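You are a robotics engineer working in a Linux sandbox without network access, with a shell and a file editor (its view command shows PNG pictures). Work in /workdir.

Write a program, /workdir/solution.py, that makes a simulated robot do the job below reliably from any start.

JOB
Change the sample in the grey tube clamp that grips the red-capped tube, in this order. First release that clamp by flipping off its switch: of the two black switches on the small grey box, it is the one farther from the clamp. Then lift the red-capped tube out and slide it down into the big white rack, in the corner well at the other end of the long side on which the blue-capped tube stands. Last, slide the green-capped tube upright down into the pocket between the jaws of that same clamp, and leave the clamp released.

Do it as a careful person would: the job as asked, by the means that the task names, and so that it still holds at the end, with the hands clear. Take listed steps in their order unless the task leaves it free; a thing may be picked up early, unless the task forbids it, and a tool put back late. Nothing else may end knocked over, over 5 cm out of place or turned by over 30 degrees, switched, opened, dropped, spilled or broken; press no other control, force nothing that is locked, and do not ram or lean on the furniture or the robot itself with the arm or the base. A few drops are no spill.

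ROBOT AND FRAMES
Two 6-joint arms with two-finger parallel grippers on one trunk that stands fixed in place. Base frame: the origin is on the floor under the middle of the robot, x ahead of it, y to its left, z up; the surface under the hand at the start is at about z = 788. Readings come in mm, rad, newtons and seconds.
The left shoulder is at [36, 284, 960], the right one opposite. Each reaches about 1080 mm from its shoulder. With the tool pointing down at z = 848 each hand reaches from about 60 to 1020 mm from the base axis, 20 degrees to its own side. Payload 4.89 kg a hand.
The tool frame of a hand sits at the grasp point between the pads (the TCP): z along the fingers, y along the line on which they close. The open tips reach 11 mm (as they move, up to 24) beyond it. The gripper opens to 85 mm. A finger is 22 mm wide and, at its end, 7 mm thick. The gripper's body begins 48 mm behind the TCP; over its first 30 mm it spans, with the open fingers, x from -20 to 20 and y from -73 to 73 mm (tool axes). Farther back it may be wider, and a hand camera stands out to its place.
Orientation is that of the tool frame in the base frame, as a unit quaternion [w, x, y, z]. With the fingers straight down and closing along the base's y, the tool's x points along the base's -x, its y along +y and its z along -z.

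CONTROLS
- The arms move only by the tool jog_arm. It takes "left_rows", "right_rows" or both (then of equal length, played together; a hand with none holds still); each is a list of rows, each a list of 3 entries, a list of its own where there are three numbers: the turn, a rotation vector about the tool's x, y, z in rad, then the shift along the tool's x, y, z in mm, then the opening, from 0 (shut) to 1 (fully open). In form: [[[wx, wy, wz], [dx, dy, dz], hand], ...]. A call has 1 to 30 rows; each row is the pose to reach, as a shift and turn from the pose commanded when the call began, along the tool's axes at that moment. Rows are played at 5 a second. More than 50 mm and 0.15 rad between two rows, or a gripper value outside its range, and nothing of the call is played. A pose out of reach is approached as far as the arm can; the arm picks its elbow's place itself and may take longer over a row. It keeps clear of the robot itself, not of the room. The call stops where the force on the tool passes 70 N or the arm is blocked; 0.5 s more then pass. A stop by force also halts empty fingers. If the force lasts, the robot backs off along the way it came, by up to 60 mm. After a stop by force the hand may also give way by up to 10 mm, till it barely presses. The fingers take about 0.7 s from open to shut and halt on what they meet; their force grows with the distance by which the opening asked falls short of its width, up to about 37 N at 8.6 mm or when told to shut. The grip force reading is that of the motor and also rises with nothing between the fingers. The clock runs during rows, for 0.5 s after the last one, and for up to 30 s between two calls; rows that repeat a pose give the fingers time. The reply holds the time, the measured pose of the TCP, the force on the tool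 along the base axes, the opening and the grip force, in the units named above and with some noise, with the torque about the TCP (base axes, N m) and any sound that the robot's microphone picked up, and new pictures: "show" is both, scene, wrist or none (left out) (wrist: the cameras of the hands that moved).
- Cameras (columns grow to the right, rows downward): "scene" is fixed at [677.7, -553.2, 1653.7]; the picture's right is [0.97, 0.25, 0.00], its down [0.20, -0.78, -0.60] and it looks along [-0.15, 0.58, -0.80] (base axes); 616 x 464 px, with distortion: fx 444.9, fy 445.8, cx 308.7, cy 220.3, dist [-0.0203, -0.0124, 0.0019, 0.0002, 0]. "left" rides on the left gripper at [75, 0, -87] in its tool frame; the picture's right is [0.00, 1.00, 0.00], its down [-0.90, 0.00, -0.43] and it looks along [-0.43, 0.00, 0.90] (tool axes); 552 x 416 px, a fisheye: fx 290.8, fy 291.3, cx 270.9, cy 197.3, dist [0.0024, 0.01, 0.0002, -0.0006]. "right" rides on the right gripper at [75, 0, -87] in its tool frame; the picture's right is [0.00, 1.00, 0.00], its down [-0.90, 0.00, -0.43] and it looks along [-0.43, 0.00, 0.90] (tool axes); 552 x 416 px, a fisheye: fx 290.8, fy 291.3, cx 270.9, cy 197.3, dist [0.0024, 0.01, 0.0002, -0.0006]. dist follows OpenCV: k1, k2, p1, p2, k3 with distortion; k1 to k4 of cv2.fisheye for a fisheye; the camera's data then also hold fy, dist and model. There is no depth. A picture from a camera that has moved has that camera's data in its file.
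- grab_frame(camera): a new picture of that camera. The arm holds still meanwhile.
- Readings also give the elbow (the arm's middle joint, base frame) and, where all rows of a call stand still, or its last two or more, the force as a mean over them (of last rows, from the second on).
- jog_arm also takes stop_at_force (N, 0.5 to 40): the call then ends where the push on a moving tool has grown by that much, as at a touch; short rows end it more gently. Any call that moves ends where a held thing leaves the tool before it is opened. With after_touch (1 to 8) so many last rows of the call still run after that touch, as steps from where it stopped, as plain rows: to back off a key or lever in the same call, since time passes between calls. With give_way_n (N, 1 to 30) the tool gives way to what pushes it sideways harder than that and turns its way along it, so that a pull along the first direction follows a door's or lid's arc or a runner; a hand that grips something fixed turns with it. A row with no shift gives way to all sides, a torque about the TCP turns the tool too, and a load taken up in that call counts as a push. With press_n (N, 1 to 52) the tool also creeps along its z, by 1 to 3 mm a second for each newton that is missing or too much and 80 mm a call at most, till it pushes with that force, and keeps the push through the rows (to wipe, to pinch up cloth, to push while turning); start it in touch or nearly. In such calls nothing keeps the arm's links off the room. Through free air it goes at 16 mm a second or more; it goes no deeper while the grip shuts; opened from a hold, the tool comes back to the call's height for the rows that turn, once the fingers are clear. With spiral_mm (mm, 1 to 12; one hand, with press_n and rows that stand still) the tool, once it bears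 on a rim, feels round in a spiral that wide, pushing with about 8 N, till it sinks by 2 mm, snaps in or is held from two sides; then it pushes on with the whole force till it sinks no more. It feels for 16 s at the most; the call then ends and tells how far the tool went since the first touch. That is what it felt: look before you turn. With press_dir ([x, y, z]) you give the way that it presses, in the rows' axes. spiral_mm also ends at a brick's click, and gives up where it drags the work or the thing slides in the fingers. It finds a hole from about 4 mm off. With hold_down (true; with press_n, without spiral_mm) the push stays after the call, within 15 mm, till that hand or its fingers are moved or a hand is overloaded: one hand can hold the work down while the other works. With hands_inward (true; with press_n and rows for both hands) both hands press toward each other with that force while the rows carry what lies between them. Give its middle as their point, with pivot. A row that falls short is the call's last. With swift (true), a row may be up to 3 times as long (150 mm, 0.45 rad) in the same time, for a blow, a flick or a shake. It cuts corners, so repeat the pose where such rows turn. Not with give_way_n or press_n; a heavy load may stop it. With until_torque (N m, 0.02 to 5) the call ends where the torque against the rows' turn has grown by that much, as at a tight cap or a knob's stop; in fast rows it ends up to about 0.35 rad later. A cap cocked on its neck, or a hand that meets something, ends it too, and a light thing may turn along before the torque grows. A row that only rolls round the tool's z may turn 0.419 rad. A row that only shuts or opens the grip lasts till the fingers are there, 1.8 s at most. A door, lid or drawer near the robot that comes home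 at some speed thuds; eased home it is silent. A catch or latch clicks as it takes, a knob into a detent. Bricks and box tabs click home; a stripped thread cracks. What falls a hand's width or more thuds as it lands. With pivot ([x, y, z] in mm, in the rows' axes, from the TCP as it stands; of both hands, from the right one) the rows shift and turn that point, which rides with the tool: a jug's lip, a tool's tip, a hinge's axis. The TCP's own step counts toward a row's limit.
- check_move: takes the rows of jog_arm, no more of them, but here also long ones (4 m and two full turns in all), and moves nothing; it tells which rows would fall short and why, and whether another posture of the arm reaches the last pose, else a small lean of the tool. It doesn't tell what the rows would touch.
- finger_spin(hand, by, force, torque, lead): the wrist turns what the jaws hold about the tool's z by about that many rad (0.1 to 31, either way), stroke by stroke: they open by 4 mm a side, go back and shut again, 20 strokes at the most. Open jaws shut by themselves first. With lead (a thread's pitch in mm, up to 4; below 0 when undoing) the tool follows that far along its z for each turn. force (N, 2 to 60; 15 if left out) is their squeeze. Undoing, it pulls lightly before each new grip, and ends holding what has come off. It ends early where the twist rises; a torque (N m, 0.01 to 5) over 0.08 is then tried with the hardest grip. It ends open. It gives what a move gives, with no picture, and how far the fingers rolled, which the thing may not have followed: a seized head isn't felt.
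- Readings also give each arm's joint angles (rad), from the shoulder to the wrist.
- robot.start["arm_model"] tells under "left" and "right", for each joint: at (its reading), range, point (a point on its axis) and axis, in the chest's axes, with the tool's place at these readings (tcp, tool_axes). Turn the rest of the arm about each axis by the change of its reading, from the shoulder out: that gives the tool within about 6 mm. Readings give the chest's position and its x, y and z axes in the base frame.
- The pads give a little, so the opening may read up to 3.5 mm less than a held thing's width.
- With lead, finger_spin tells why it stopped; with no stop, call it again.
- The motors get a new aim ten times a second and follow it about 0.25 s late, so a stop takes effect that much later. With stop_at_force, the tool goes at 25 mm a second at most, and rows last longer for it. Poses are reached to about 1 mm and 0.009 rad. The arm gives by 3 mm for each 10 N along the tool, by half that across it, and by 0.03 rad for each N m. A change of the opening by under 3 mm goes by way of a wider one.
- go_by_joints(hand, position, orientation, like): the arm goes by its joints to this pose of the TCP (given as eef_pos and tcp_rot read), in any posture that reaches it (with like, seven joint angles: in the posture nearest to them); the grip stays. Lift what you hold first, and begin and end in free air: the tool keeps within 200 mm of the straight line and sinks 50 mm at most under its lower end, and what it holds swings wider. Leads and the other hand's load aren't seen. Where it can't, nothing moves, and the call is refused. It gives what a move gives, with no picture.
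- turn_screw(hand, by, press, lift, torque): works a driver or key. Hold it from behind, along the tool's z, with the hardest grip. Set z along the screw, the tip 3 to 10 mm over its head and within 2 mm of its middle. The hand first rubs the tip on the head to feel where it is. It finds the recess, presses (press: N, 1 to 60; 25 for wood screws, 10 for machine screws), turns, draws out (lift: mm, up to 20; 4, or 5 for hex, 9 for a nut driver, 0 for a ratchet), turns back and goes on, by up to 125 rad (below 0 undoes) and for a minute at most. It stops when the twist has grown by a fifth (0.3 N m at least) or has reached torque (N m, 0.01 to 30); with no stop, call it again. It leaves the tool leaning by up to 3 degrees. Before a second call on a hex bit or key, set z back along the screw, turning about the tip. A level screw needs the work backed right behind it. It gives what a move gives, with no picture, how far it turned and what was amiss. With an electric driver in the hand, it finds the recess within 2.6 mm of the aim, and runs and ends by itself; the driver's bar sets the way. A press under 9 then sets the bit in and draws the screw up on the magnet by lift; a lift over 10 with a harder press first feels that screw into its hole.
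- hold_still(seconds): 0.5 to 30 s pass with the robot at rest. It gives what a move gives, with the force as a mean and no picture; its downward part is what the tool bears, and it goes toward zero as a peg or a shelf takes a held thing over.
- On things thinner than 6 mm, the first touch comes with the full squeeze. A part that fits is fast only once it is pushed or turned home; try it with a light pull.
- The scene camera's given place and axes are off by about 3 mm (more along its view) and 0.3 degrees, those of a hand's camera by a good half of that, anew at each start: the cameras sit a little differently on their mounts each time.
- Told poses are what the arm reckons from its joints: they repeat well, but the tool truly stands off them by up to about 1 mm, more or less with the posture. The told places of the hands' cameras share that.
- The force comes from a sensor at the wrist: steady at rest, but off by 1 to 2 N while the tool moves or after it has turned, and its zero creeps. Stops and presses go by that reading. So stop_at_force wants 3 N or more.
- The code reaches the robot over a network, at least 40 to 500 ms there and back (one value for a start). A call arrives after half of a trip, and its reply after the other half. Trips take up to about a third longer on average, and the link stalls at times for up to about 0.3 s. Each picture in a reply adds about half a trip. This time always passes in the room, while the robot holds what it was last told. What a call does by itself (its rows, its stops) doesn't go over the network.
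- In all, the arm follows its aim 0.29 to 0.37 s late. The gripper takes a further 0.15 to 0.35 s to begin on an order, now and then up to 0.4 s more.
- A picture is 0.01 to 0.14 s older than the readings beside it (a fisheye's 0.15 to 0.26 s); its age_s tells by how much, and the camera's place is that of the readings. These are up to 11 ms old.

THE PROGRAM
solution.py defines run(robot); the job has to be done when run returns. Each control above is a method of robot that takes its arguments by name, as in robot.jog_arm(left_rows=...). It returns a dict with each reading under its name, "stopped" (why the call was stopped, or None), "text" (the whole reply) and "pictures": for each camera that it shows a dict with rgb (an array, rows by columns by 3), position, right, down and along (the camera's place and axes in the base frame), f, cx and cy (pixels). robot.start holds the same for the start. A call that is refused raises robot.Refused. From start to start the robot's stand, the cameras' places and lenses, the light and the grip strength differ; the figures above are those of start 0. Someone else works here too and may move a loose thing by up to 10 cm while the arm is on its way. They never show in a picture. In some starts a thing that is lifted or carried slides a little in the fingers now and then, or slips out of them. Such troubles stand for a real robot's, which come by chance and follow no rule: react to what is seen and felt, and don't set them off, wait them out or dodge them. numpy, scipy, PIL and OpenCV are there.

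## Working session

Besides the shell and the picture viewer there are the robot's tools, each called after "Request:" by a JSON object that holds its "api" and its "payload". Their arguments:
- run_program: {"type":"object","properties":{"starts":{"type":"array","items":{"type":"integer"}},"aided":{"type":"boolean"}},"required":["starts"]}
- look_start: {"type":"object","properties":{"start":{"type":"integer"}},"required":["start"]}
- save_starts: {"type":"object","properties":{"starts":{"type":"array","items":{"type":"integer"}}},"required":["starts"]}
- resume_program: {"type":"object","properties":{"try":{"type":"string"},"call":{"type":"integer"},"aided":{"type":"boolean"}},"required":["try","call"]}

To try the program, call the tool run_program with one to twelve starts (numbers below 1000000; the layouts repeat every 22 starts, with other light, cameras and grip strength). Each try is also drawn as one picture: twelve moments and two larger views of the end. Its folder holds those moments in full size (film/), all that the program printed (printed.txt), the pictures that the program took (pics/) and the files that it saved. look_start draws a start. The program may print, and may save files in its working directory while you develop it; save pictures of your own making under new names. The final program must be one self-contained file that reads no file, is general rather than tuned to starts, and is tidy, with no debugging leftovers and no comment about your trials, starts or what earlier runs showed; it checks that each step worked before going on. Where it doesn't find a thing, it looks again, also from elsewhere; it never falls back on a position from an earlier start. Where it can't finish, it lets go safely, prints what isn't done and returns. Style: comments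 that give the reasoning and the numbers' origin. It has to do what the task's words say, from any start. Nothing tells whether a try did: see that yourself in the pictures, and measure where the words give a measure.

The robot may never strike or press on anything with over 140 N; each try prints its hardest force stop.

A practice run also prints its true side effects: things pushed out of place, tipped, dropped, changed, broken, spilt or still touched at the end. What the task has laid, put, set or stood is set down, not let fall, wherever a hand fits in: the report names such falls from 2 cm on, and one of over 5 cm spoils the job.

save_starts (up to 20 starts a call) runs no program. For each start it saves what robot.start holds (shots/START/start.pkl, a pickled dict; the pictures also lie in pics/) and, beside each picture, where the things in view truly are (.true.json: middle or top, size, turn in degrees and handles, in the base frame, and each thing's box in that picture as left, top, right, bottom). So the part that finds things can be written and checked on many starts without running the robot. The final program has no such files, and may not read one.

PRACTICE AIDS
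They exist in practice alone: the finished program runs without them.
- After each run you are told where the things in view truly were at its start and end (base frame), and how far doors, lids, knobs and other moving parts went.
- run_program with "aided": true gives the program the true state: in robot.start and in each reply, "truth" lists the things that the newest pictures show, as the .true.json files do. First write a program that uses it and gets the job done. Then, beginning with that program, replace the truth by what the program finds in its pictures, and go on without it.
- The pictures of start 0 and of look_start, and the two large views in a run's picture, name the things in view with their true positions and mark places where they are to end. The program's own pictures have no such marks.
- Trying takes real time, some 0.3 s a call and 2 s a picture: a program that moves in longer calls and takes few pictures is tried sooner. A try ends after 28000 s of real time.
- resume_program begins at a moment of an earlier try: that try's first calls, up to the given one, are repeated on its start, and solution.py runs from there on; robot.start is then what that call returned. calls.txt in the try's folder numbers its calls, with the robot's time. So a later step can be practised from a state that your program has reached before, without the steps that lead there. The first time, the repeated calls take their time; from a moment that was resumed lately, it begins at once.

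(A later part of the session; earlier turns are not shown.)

View /workdir/dev/m0.png

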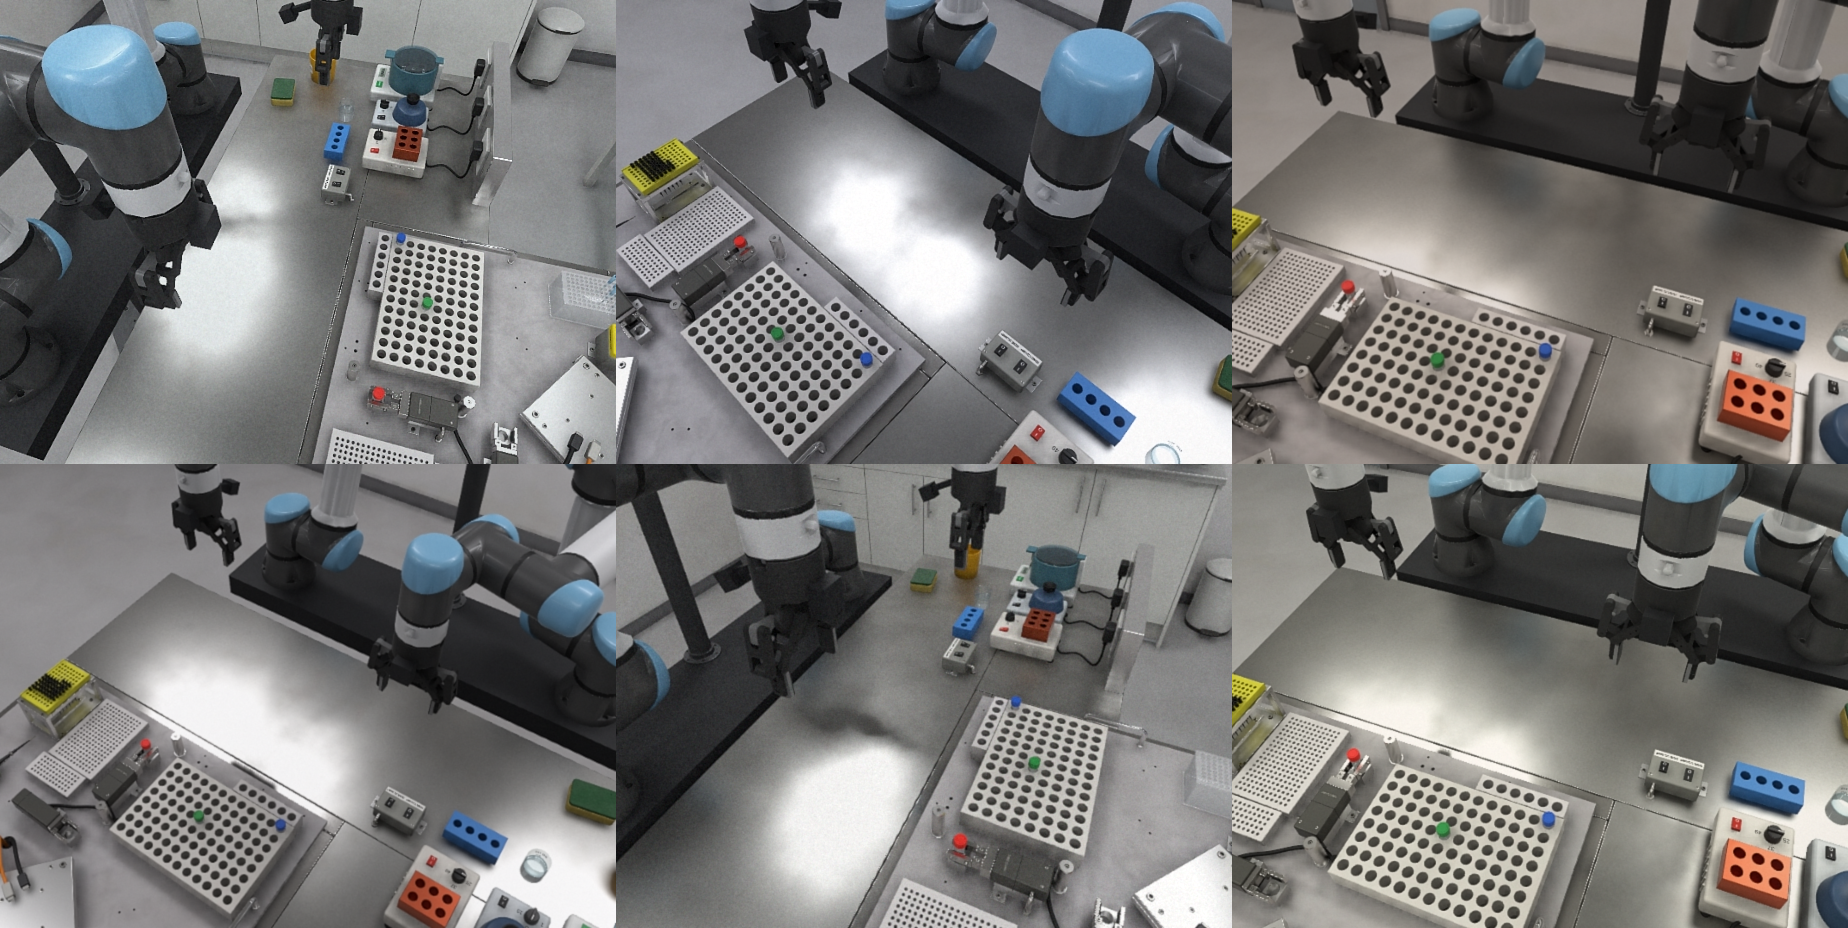

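```bash
cd /workdir; python3 -c "
from PIL import Image
im=Image.new('RGB',(552*4,416*3))
for i in range(6):
    s=[1,2,6,9,13,20][i]
    for j,c in enumerate(['right','left']):
        k=i*2+j
        im.paste(Image.open(f'shots/{s}/pics/000_{c}.png'),(552*(k%4),416*(k//4)))
im.save('dev/w.png')
"
python3 - <<'E'
import json
names={}
for s in range(40):
    for c in ['scene','left','right']:
        th=json.load(open(f'/workdir/shots/{s}/pics/000_{c}.true.json'))['things']
        p=[t for t in th if t['name']=='tube clamp pocket']
        if not p: continue
        p=p[0]['top']
        for t in th:
            c_=t.get('centre',t.get('top'))
            rel=(c_[0]-p[0],c_[1]-p[1],c_[2])
            key=(t['name'],round(rel[0]/15),round(rel[1]/15))
            names.setdefault(key,(rel,t))
for k,(rel,t) in sorted(names.items()):
    t=dict(t); t.pop('box',None); t.pop('name')
    print(k[0],rel,{a:b for a,b in t.items() if a not in('centre','top')})
E
```

```text
block warmer (-51.0, 636.0, 830.0) {'size': [119.0, 163.0, 84.0], 'yaw': -90.0, 'tilt': 0, 'foot_top_z': [788.0, 872.0]}
block warmer plug (145.0, 612.0, 893.0) {'size': [36.0, 40.0, 43.0], 'yaw': -90.0, 'tilt': 90, 'foot_top_z': [873.0, 913.0]}
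blue tube rack (-213.0, 652.0, 804.0) {'size': [110.0, 48.0, 32.0], 'yaw': -90.0, 'tilt': 0, 'foot_top_z': [788.0, 820.0]}
clamp jaw (11.0, -11.0, 837.0) {'moves': 'slides', 'axis': [0.0, 1.0, 0.0], 'now': 4.5, 'shut_open': [0.0, 7.0]}
clamp jaw (11.0, 12.0, 837.0) {'moves': 'slides', 'axis': [0.0, -1.0, 0.0], 'now': 4.4, 'shut_open': [0.0, 7.0]}
fresh tip (-8.0, -235.0, 878.0) {'size': [7.0, 6.0, 58.0], 'yaw': -90.0, 'tilt': 180, 'foot_top_z': [849.0, 907.0]}
fresh tip (-8.0, -226.0, 878.0) {'size': [7.0, 6.0, 58.0], 'yaw': -90.0, 'tilt': 180, 'foot_top_z': [849.0, 907.0]}
fresh tip (-8.0, -217.0, 878.0) {'size': [7.0, 6.0, 58.0], 'yaw': -90.0, 'tilt': 180, 'foot_top_z': [849.0, 907.0]}
fresh tip (1.0, -253.0, 878.0) {'size': [7.0, 6.0, 58.0], 'yaw': -90.0, 'tilt': 180, 'foot_top_z': [849.0, 907.0]}
fresh tip (1.0, -235.0, 878.0) {'size': [7.0, 6.0, 58.0], 'yaw': -90.0, 'tilt': 180, 'foot_top_z': [849.0, 907.0]}
fresh tip (1.0, -226.0, 878.0) {'size': [7.0, 6.0, 58.0], 'yaw': -90.0, 'tilt': 180, 'foot_top_z': [849.0, 907.0]}
fresh tip (1.0, -217.0, 878.0) {'size': [7.0, 6.0, 58.0], 'yaw': -90.0, 'tilt': 180, 'foot_top_z': [849.0, 907.0]}
fresh tip (10.0, -226.0, 878.0) {'size': [7.0, 6.0, 58.0], 'yaw': -90.0, 'tilt': 180, 'foot_top_z': [849.0, 907.0]}
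fresh tip (10.0, -217.0, 878.0) {'size': [7.0, 6.0, 58.0], 'yaw': -90.0, 'tilt': 180, 'foot_top_z': [849.0, 907.0]}
fresh tip (28.0, -217.0, 878.0) {'size': [7.0, 6.0, 58.0], 'yaw': -90.0, 'tilt': 180, 'foot_top_z': [849.0, 907.0]}
large well block (23.0, -128.0, 808.0) {'size': [127.0, 174.0, 17.0], 'yaw': -90.0, 'tilt': 0, 'foot_top_z': [800.0, 817.0]}
mixer cup (-35.0, 777.0, 884.0) {'handles': [[703.0, 465.0, 886.0]], 'moves': 'slides', 'axis': [0.0, 0.0, -1.0], 'now': -0.0, 'shut_open': [0.0, 4.0]}
mixer speed dial (-109.0, 799.0, 839.0) {'handles': [[629.0, 487.0, 844.0]], 'moves': 'turns', 'axis': [0.0, 0.0, -1.0], 'pivot': [629.0, 487.0, 830.0], 'now': 90.0, 'shut_open': [0.0, 180.0]}
mixer switch (-110.0, 747.0, 831.0) {'handles': [[635.0, 435.0, 836.0]], 'moves': 'turns', 'axis': [0.0, 1.0, 0.0], 'pivot': [629.0, 435.0, 828.0], 'now': -0.0, 'shut_open': [0.0, 24.0]}
narrow tube rack (-38.0, 281.0, 820.0) {'size': [147.0, 28.0, 40.0], 'yaw': -90.0, 'tilt': 0, 'foot_top_z': [800.0, 840.0]}
rack well A12 (-6.0, 79.0, 805.0) {'size': [17.0, 17.0], 'yaw': -90.0}
sample tube (-1.0, 1.0, 837.0) {'size': [16.0, 16.0, 56.0], 'yaw': -108.0, 'tilt': 0, 'foot_top_z': [809.0, 865.0]}
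sample tube (-6.0, 337.0, 833.0) {'size': [16.0, 16.0, 56.0], 'yaw': -90.0, 'tilt': 0, 'foot_top_z': [805.0, 861.0]}
sample tube (-6.0, 338.0, 833.0) {'size': [16.0, 16.0, 56.0], 'yaw': -90.0, 'tilt': 0, 'foot_top_z': [805.0, 861.0]}
sample tube (65.0, 197.0, 833.0) {'size': [16.0, 16.0, 56.0], 'yaw': -90.0, 'tilt': 0, 'foot_top_z': [805.0, 861.0]}
side clamp switch (-179.0, 481.0, 824.0) {'handles': [[566.0, 169.0, 829.0]], 'moves': 'turns', 'axis': [0.0, 1.0, 0.0], 'pivot': [560.0, 169.0, 822.0], 'now': -0.0, 'shut_open': [0.0, 24.0]}
small beaker (-213.0, 772.0, 816.0) {'size': [47.0, 46.0, 55.0], 'yaw': -90.0, 'tilt': 0, 'foot_top_z': [788.0, 843.0]}
tube cap (-1.0, 1.0, 861.0) {'size': [19.0, 19.0, 12.0], 'yaw': -108.0, 'tilt': 0, 'foot_top_z': [855.0, 867.0]}
tube cap (-6.0, 337.0, 857.0) {'size': [19.0, 19.0, 12.0], 'yaw': -90.0, 'tilt': 0, 'foot_top_z': [850.0, 863.0]}
tube cap (-6.0, 338.0, 857.0) {'size': [19.0, 19.0, 12.0], 'yaw': -90.0, 'tilt': 0, 'foot_top_z': [850.0, 863.0]}
tube cap (65.0, 197.0, 857.0) {'size': [19.0, 19.0, 12.0], 'yaw': -90.0, 'tilt': 0, 'foot_top_z': [850.0, 863.0]}
tube clamp pocket (0.0, 0.0, 804.0) {'size': [18.0, 18.0], 'yaw': -90.0}
tube clamp switch (-177.0, 523.0, 824.0) {'handles': [[568.0, 211.0, 826.0]], 'moves': 'turns', 'axis': [0.0, 1.0, 0.0], 'pivot': [560.0, 211.0, 822.0], 'now': 24.0, 'shut_open': [0.0, 24.0]}
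warmer dial (-105.0, 661.0, 845.0) {'handles': [[633.0, 349.0, 850.0]], 'moves': 'turns', 'axis': [0.0, 0.0, -1.0], 'pivot': [633.0, 349.0, 836.0], 'now': -0.0, 'shut_open': [0.0, 180.0]}
warmer switch (-106.0, 607.0, 837.0) {'handles': [[639.0, 295.0, 842.0]], 'moves': 'turns', 'axis': [0.0, 1.0, 0.0], 'pivot': [633.0, 295.0, 834.0], 'now': -0.0, 'shut_open': [0.0, 24.0]}
yellow tip tray (6.0, -249.0, 893.0) {'size': [84.0, 124.0, 13.0], 'yaw': -90.0, 'tilt': 0, 'foot_top_z': [887.0, 900.0]}
```

View /workdir/dev/w.png

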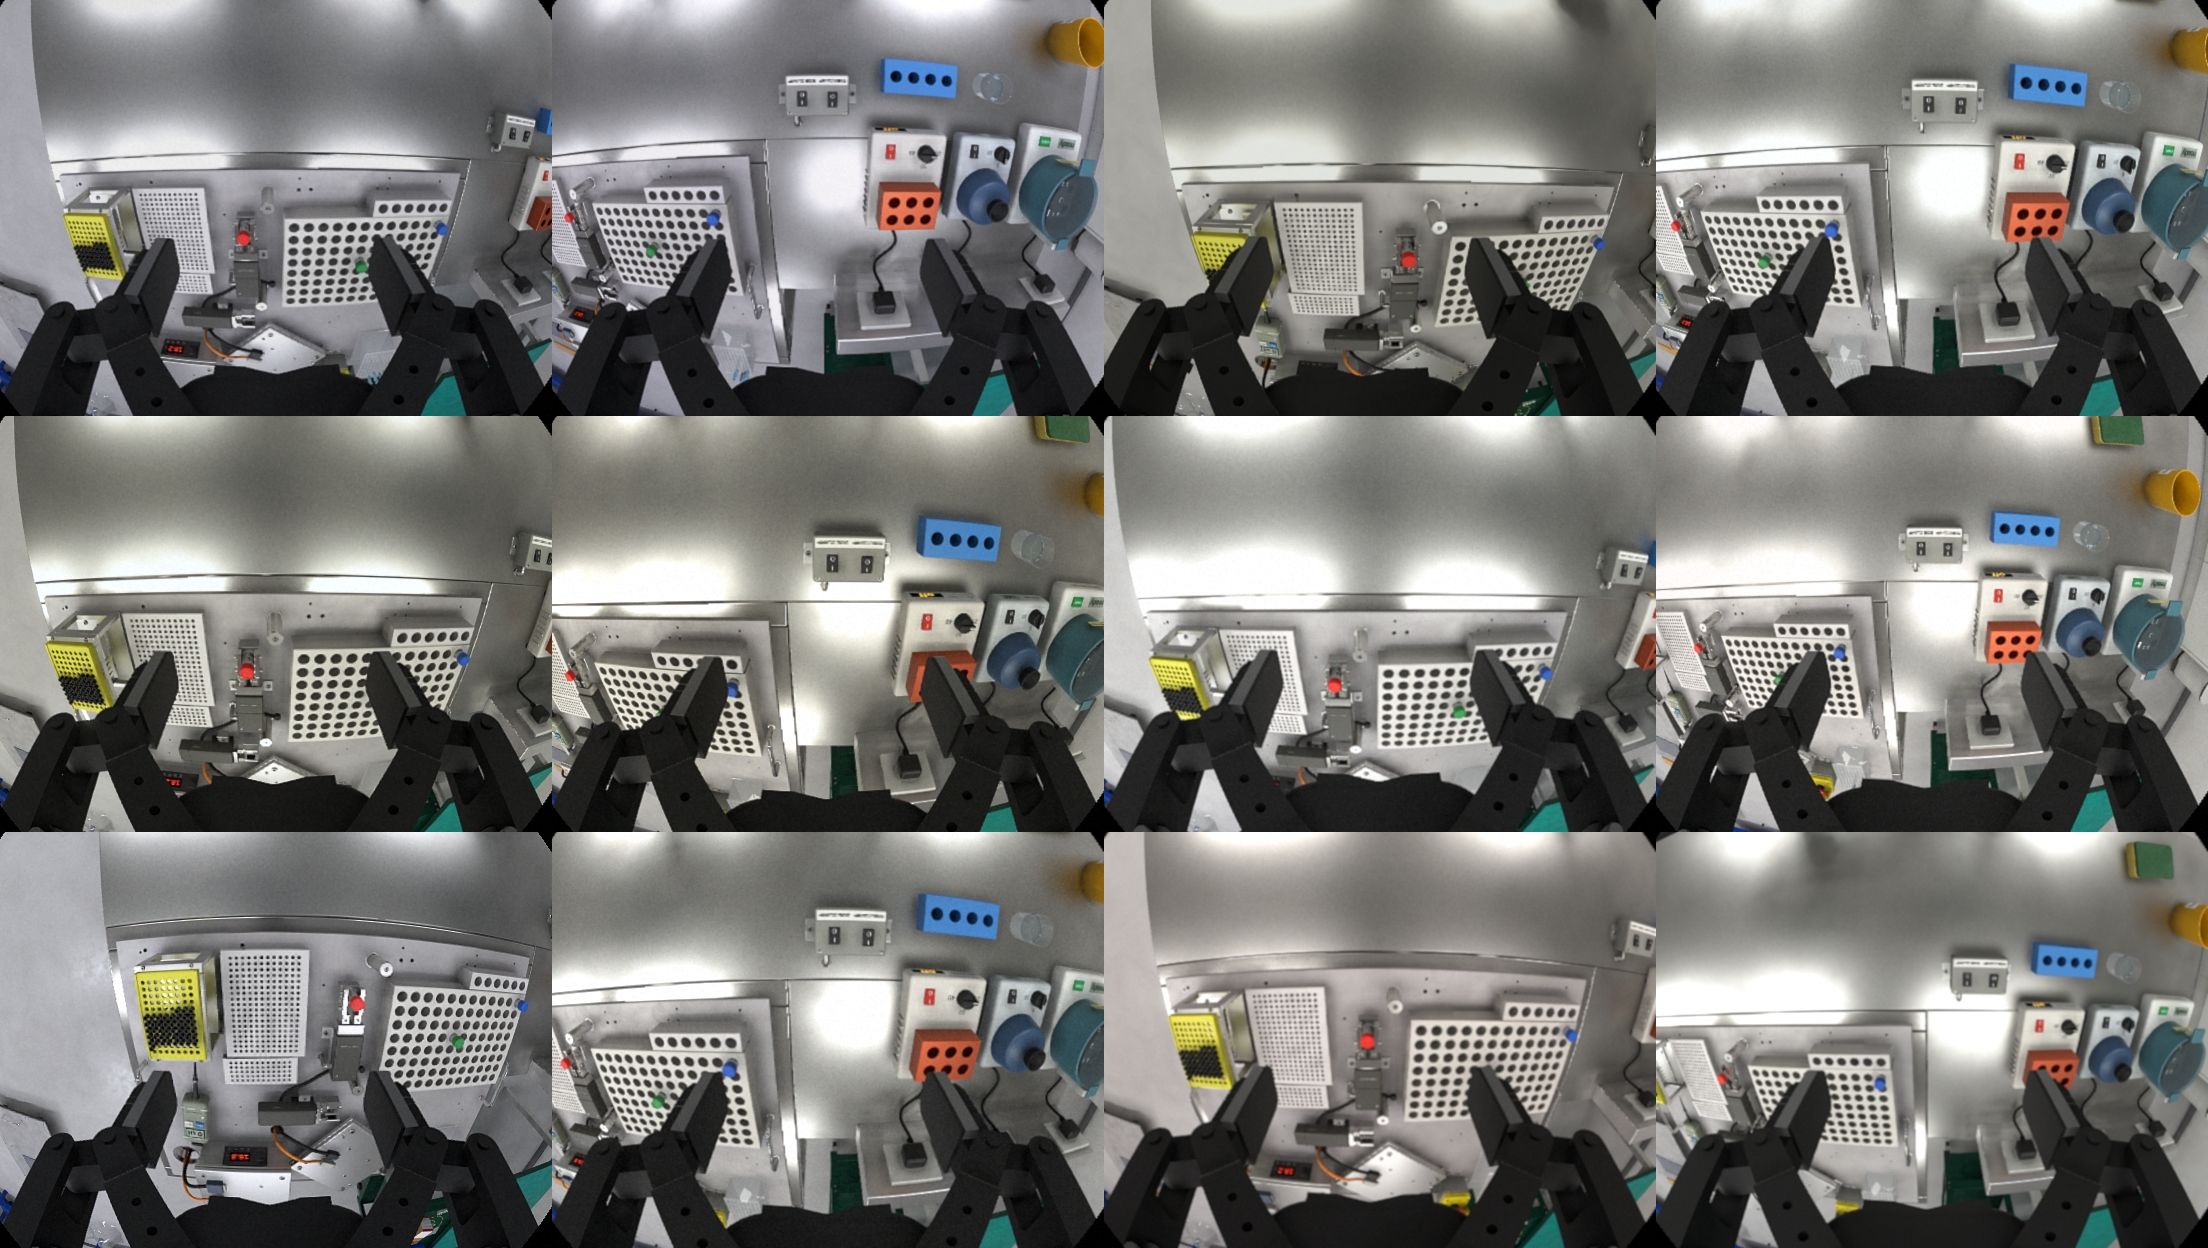

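```bash
cd /workdir; cat > dev/base.py <<'E'
import numpy as np, pickle
from scipy.spatial.transform import Rotation as Rot
DOWN=np.diag([-1.,1.,-1.])
def quatR(q): return Rot.from_quat([q[1],q[2],q[3],q[0]]).as_matrix()
def ori(yaw=0,pitch=0,roll=0):
    return Rot.from_euler('z',yaw,degrees=True).as_matrix()@DOWN@Rot.from_euler('YX',[pitch,roll],degrees=True).as_matrix()
LOG=[]
class Arm:
    def __init__(s,robot,side):
        s.r=robot; s.side=side; s.take(robot.start); s.open=min(1,s.width/85)
    def take(s,rep):
        s.rep=rep
        s.p=np.array(rep[s.side+'_eef_pos'],float); s.R=quatR(rep[s.side+'_tcp_rot']); s.width=rep[s.side+'_width']; s.F=np.array(rep[s.side+'_ft_force'])
    def go(s,p=None,R=None,op=None,step=40,hold=1,**kw):
        p=s.p if p is None else np.array(p,float); R=s.R if R is None else R
        if op is not None: s.open=op
        d=s.R.T@(p-s.p); w=Rot.from_matrix(s.R.T@R).as_rotvec()
        n=int(max(1,np.ceil(np.linalg.norm(d)/step),np.ceil(np.linalg.norm(w)/0.13)))
        rows=[[list(w*k/n),list(d*k/n),s.open] for k in range(1,n+1)]
        rows+= [rows[-1]]*hold
        rep=s.r.jog_arm(**{s.side+'_rows':rows},**kw); s.take(rep)
        print(s.side,'t',rep['time'],'aim',np.round(p,1),'at',s.p,'rot err',np.round(Rot.from_matrix(R.T@s.R).as_rotvec(),4),'F',s.F,'w',s.width,rep['stopped'])
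        return rep
    def shot(s,name):
        rep=s.r.grab_frame(camera=s.side)
        pic=rep['pictures'][s.side]
        pickle.dump(dict(pic=pic,p=s.p,R=s.R,width=s.width),open(name+'.pkl','wb'))
        return rep
def camlook(target,dist,R):
    # TCP position such that target is on the camera ray a bit above the picture's middle
    c=np.array([75,0,-87.]); a=np.array([-0.25,0,0.968])
    return np.array(target)-R@(c+a*dist)
E
cat dev/base.py > solution.py; cat >> solution.py <<'E'
def run(robot):
    L=Arm(robot,'left'); Rr=Arm(robot,'right')
    sw=np.array([560,190,824.])
    L.go([600,190,900],ori()); r=L.shot('sw0'); print(r['text']); print(r.keys()); print(L.rep['text'])
    L.go([575,200,870],ori(),op=0); L.shot('sw1')
    L.go([560,200,900],ori(),op=0)
    L.go([560,211,870],ori(90,25),op=1); L.shot('sw2')
    L.go([540,211,1000],ori(),op=1)
    L.go([500,300,1100],ori(),op=1)
    c=np.array([738,-312,850.])
    Rr.go([760,-312,1000],ori()); Rr.shot('c0')
    Rr.go([770,-312,900],ori()); Rr.shot('c1')
    Rr.go([738,-312,890],ori()); Rr.shot('c2')
    Rr.go([738,-312,890],ori(0,30)); Rr.shot('c3')
    Rr.go([738,-312,900],ori(90,25)); Rr.shot('c4')
    Rr.go([738,-312,900],ori(0,0));
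    Rr.go([738,-312,900],ori(-90,25)); Rr.shot('c5')
    Rr.go([770,-233,920],ori(0,0)); Rr.shot('r0')
    Rr.go([830,-115,960],ori(0,0)); Rr.shot('r1')
    Rr.go([803,-115,890],ori(0,0)); Rr.shot('r2')
    Rr.go([803,-115,1000],ori(0,0)); Rr.shot('r3')
E
```

```text
(no output)
```

Request:
{"api": "run_program", "payload": {"starts": [0], "aided": true}}

```text
start 0: the program ran to its end; ended at 45 s after 30 calls; force stops 0; side effects: none; picture: runs/004_start0/film.png
truly, at the start (base frame, mm): tube clamp switch middle [561.0, 211.0, 824.0], turned to 24.0 degrees (shut 0.0, open 24.0); sample tube middle [737.0, -311.0, 837.0], turned -108.0 degrees; rack well A12 top [732.0, -233.0, 805.0], turned -90.0 degrees; sample tube middle [803.0, -115.0, 833.0], turned -90.0 degrees; tube clamp pocket top [738.0, -312.0, 804.0], turned -90.0 degrees; side clamp switch middle [559.0, 169.0, 824.0], turned to -0.0 degrees (shut 0.0, open 24.0); warmer switch middle [632.0, 295.0, 837.0], turned to -0.0 degrees (shut 0.0, open 24.0); warmer dial middle [633.0, 349.0, 845.0], turned to -0.0 degrees (shut 0.0, open 180.0); blue tube rack middle [525.0, 340.0, 804.0], turned -90.0 degrees; block warmer middle [687.0, 324.0, 830.0], turned -90.0 degrees; tube cap middle [732.0, 26.0, 857.0], turned -90.0 degrees; mixer switch middle [628.0, 435.0, 831.0], turned to -0.0 degrees (shut 0.0, open 24.0); mixer cup middle [703.0, 465.0, 884.0], slid to -0.0 (shut 0.0, open 4.0); small beaker middle [525.0, 460.0, 816.0], turned -90.0 degrees; mixer speed dial middle [629.0, 487.0, 839.0], turned to 90.0 degrees (shut 0.0, open 180.0); tube cap middle [737.0, -311.0, 861.0], turned -108.0 degrees
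truly, at the end (base frame, mm): tube clamp switch middle [561.0, 211.0, 824.0], turned to 24.0 degrees (shut 0.0, open 24.0); sample tube middle [738.0, -312.0, 837.0], turned -108.0 degrees; rack well A12 top [732.0, -233.0, 805.0], turned -90.0 degrees; sample tube middle [803.0, -115.0, 833.0], turned -90.0 degrees; tube clamp pocket top [738.0, -312.0, 804.0], turned -90.0 degrees; tube cap middle [803.0, -115.0, 857.0], turned -90.0 degrees; big tube rack middle [815.0, -101.0, 820.0], turned -90.0 degrees; tube cap middle [732.0, 26.0, 857.0], turned -90.0 degrees; narrow tube rack middle [700.0, -31.0, 820.0], turned -90.0 degrees; sample tube middle [732.0, 26.0, 833.0], turned -90.0 degrees; tube cap middle [738.0, -312.0, 861.0], turned -108.0 degrees; clamp jaw middle [749.0, -300.0, 837.0], slid to 4.5 (shut 0.0, open 7.0); clamp jaw middle [749.0, -323.0, 837.0], slid to 4.4 (shut 0.0, open 7.0); warmer dial middle [633.0, 349.0, 845.0], turned to -0.0 degrees (shut 0.0, open 180.0); warmer switch middle [632.0, 295.0, 837.0], turned to -0.0 degrees (shut 0.0, open 24.0); blue tube rack middle [525.0, 340.0, 804.0], turned -90.0 degrees
truly, parts that move: tube clamp switch turns from 0 (shut) to 24 (open) degrees: 24 at the start, 24 to 24 on the way, 24 at the end; side clamp switch turns from 0 (shut) to 24 (open) degrees: -0 at the start, -0 to -0 on the way, -0 at the end; warmer switch turns from 0 (shut) to 24 (open) degrees: -0 at the start, -0 to -0 on the way, -0 at the end; warmer dial turns from 0 (shut) to 180 (open) degrees: -0 at the start, -0 to -0 on the way, -0 at the end; mixer switch turns from 0 (shut) to 24 (open) degrees: -0 at the start, -0 to -0 on the way, -0 at the end; mixer cup slides from 0 (shut) to 4 (open) mm: -0 at the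 start, -0 to -0 on the way, -0 at the end; mixer speed dial turns from 0 (shut) to 180 (open) degrees: 90 at the start, 90 to 90 on the way, 90 at the end; centrifuge start key slides from 0 (shut) to 2 (open) mm: -0 at the start, -0 to -0 on the way, -0 at the end
t angles: [0.173, 0.349, 0.0, 1.81, 2.159, 1.571, 0.173]
left_elbow: [202.2, 388.1, 1359.0]
right_eef_pos: [460.5, -318.9, 1183.0]
right_tcp_rot: [0.0, 0.0, 1.0, 0.0]
right_ft_force: [0.0, -0.4, -0.2]
right_ft_torque: [0.06, 0.01, 0.01]
right_width: 85.2
right_gripper_force: 0.0
right_joint angles: [-0.084, -0.232, 0.0, 1.67, 1.44, 1.571, -0.084]
right_elbow: [-37.2, -405.0, 1374.0]
left joints allow a turn about the tool's z of: [3.142, -2.793]
chest position: [-0.0, 0.1, 959.9]
chest axes: [[1.0, 0.0, 0.0], [0.0, 1.0, 0.0], [0.0, 0.0, 1.0]]
left t 4.9 aim [575. 200. 870.] at [575.  199.7 870.3] rot err [ 0.002 -0.002  0.   ] F [ 0.3  0.1 -0.4] w 0.0 None
left t 6.3 aim [560. 200. 900.] at [559.9 200.2 899.6] rot err [-0.004  0.002  0.   ] F [ 0.3  0.2 -0.6] w 0.0 None
left t 9.9 aim [560. 211. 870.] at [560.4 210.4 870.3] rot err [-0.0026  0.0015  0.0052] F [ 5.  -4.8  4.9] w 85.2 None
left t 13.7 aim [ 540.  211. 1000.] at [539.8 211.6 999.6] rot err [ 0.002  0.006 -0.006] F [ 0.2  0.3 -0.4] w 85.2 None
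left t 15.4 aim [ 500.  300. 1100.] at [ 498.7  299.7 1100.6] rot err [-0.004 -0.01   0.004] F [ 0.  -0.1  0.1] w 85.2 None
right t 18.4 aim [ 760. -312. 1000.] at [ 760.1 -311.9 1000.5] rot err [0. 0. 0.] F [ 0.3 -0.2  0. ] w 85.2 None
right t 20.2 aim [ 770. -312.  900.] at [ 770.3 -312.7  899.8] rot err [0. 0. 0.] F [-0.1 -0.5 -0.1] w 85.2 None
right t 21.6 aim [ 738. -312.  890.] at [ 738.1 -311.2  889.9] rot err [ 0.    -0.002  0.   ] F [ 0.1 -0.4 -0.3] w 85.2 None
right t 23.8 aim [ 738. -312.  890.] at [ 737.4 -312.4  890.5] rot err [0.     0.0022 0.    ] F [-0.2 -0.1 -1.2] w 85.2 None
right t 27.7 aim [ 738. -312.  900.] at [ 738.5 -311.9  899.8] rot err [-0.0025 -0.0002 -0.002 ] F [ 0.5 -1.2  2.2] w 85.2 None
right t 31.5 aim [ 738. -312.  900.] at [ 737.7 -311.8  899.5] rot err [-0.002 -0.002  0.   ] F [-0.2 -0.5 -0.3] w 85.2 None
right t 35.1 aim [ 738. -312.  900.] at [ 737.9 -312.2  900. ] rot err [-0.0011 -0.0016 -0.0017] F [-0.8  0.4 -3.1] w 85.2 None
right t 38.9 aim [ 770. -233.  920.] at [ 770.4 -233.2  920.7] rot err [-0.002 -0.002  0.006] F [-0.7 -0.4 -0.2] w 85.2 None
right t 41.0 aim [ 830. -115.  960.] at [ 829.3 -114.   958.8] rot err [ 0.     0.    -0.004] F [-0.3 -0.6 -0.5] w 85.2 None
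right t 42.6 aim [ 803. -115.  890.] at [ 802.9 -115.6  890.3] rot err [ 0.     0.    -0.002] F [0.3 0.2 0.1] w 85.2 None
right t 44.4 aim [ 803. -115. 1000.] at [ 803.1 -115.1 1000. ] rot err [ 0.    -0.002 -0.002] F [ 0.  -0.2 -0.7] w 85.2 None
```

```bash
cd /workdir; ls runs/004_start0 runs/004_start0/pics; head -60 runs/004_start0/printed.txt; cat runs/004_start0/calls.txt | head; cat > dev/mont.py <<'E'
import sys,pickle,numpy as np,cv2
from PIL import Image
def load(f):
    return pickle.load(open(f,'rb'))['pic']['rgb'] if f.endswith('.pkl') else np.array(Image.open(f).convert('RGB'))
def mont(ims,out,cols=3,scale=1,labels=None):
    ims=[cv2.resize(np.ascontiguousarray(i),None,fx=scale,fy=scale,interpolation=cv2.INTER_CUBIC) for i in ims]
    ims=[np.dstack([i]*3) if i.ndim==2 else i for i in ims]
    h=max(i.shape[0] for i in ims); w=max(i.shape[1] for i in ims)
    rows=(len(ims)+cols-1)//cols
    M=np.zeros((rows*h,cols*w,3),np.uint8)
    for k,i in enumerate(ims):
        i=np.ascontiguousarray(np.clip(i,0,255).astype(np.uint8))
        if labels: cv2.putText(i,str(labels[k]),(3,14),0,0.5,(255,255,0),1)
        M[(k//cols)*h:(k//cols)*h+i.shape[0],(k%cols)*w:(k%cols)*w+i.shape[1]]=i
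    Image.fromarray(M).save(out)
if __name__=='__main__':
    mont([load(f) for f in sys.argv[4:]],sys.argv[1],int(sys.argv[2]),float(sys.argv[3]),[f.split('/')[-1] for f in sys.argv[4:]])
E
R=runs/004_start0; python3 dev/mont.py dev/a.png 2 1.6 $R/sw0.pkl $R/sw1.pkl $R/sw2.pkl $R/r0.pkl;  python3 dev/mont.py dev/b.png 3 1.2 $R/c?.pkl $R/r[123].pkl
```

```text
runs/004_start0:
c0.pkl
c1.pkl
c2.pkl
c3.pkl
c4.pkl
c5.pkl
calls.txt
film
film.png
pics
printed.txt
r0.pkl
r1.pkl
r2.pkl
r3.pkl
solution.py
sw0.pkl
sw1.pkl
sw2.pkl

runs/004_start0/pics:
000_left.json
000_left.png
000_right.json
000_right.png
000_scene.json
000_scene.png
002_left.json
002_left.png
004_left.json
004_left.png
008_left.json
008_left.png
013_right.json
013_right.png
016_right.json
016_right.png
018_right.json
018_right.png
020_right.json
020_right.png
023_right.json
023_right.png
027_right.json
027_right.png
029_right.json
029_right.png
032_right.json
032_right.png
034_right.json
034_right.png
036_right.json
036_right.png
left t 2.3 aim [600. 190. 900.] at [600.  190.1 899.7] rot err [0. 0. 0.] F [-0.2  0.3  0.1] w 85.2 None
taken
dict_keys(['stopped', 'text', 'taken', 'truth', 'pictures'])
time: 2.3
left_eef_pos: [600.0, 190.1, 899.7]
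left_tcp_rot: [0.0, 0.0, 1.0, 0.0]
left_ft_force: [-0.2, 0.3, 0.1]
left_ft_torque: [-0.05, -0.03, 0.0]
left_width: 85.2
left_gripper_force: 0.0
left_joint angles: [0.173, 0.349, 0.0, 1.81, 2.159, 1.571, 0.173]
left_elbow: [202.2, 388.1, 1359.0]
right_eef_pos: [460.5, -318.9, 1183.0]
right_tcp_rot: [0.0, 0.0, 1.0, 0.0]
right_ft_force: [0.0, -0.4, -0.2]
right_ft_torque: [0.06, 0.01, 0.01]
right_width: 85.2
right_gripper_force: 0.0
right_joint angles: [-0.084, -0.232, 0.0, 1.67, 1.44, 1.571, -0.084]
right_elbow: [-37.2, -405.0, 1374.0]
left joints allow a turn about the tool's z of: [3.142, -2.793]
chest position: [-0.0, 0.1, 959.9]
chest axes: [[1.0, 0.0, 0.0], [0.0, 1.0, 0.0], [0.0, 0.0, 1.0]]
left t 4.9 aim [575. 200. 870.] at [575.  199.7 870.3] rot err [ 0.002 -0.002  0.   ] F [ 0.3  0.1 -0.4] w 0.0 None
left t 6.3 aim [560. 200. 900.] at [559.9 200.2 899.6] rot err [-0.004  0.002  0.   ] F [ 0.3  0.2 -0.6] w 0.0 None
left t 9.9 aim [560. 211. 870.] at [560.4 210.4 870.3] rot err [-0.0026  0.0015  0.0052] F [ 5.  -4.8  4.9] w 85.2 None
left t 13.7 aim [ 540.  211. 1000.] at [539.8 211.6 999.6] rot err [ 0.002  0.006 -0.006] F [ 0.2  0.3 -0.4] w 85.2 None
left t 15.4 aim [ 500.  300. 1100.] at [ 498.7  299.7 1100.6] rot err [-0.004 -0.01   0.004] F [ 0.  -0.1  0.1] w 85.2 None
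right t 18.4 aim [ 760. -312. 1000.] at [ 760.1 -311.9 1000.5] rot err [0. 0. 0.] F [ 0.3 -0.2  0. ] w 85.2 None
right t 20.2 aim [ 770. -312.  900.] at [ 770.3 -312.7  899.8] rot err [0. 0. 0.] F [-0.1 -0.5 -0.1] w 85.2 None
right t 21.6 aim [ 738. -312.  890.] at [ 738.1 -311.2  889.9] rot err [ 0.    -0.002  0.   ] F [ 0.1 -0.4 -0.3] w 85.2 None
right t 23.8 aim [ 738. -312.  890.] at [ 737.4 -312.4  890.5] rot err [0.     0.0022 0.    ] F [-0.2 -0.1 -1.2] w 85.2 None
right t 27.7 aim [ 738. -312.  900.] at [ 738.5 -311.9  899.8] rot err [-0.0025 -0.0002 -0.002 ] F [ 0.5 -1.2  2.2] w 85.2 None
right t 31.5 aim [ 738. -312.  900.] at [ 737.7 -311.8  899.5] rot err [-0.002 -0.002  0.   ] F [-0.2 -0.5 -0.3] w 85.2 None
right t 35.1 aim [ 738. -312.  900.] at [ 737.9 -312.2  900. ] rot err [-0.0011 -0.0016 -0.0017] F [-0.8  0.4 -3.1] w 85.2 None
right t 38.9 aim [ 770. -233.  920.] at [ 770.4 -233.2  920.7] rot err [-0.002 -0.002  0.006] F [-0.7 -0.4 -0.2] w 85.2 None
right t 41.0 aim [ 830. -115.  960.] at [ 829.3 -114.   958.8] rot err [ 0.     0.    -0.004] F [-0.3 -0.6 -0.5] w 85.2 None
right t 42.6 aim [ 803. -115.  890.] at [ 802.9 -115.6  890.3] rot err [ 0.     0.    -0.002] F [0.3 0.2 0.1] w 85.2 None
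right t 44.4 aim [ 803. -115. 1000.] at [ 803.1 -115.1 1000. ] rot err [ 0.    -0.002 -0.002] F [ 0.  -0.2 -0.7] w 85.2 None
1 2.3 s jog_arm
2 2.5 s grab_frame
3 4.9 s jog_arm
4 5.0 s grab_frame
5 6.3 s jog_arm
6 9.9 s jog_arm
7 10.0 s grab_frame
8 13.7 s jog_arm
9 15.4 s jog_arm
10 18.4 s jog_arm
```

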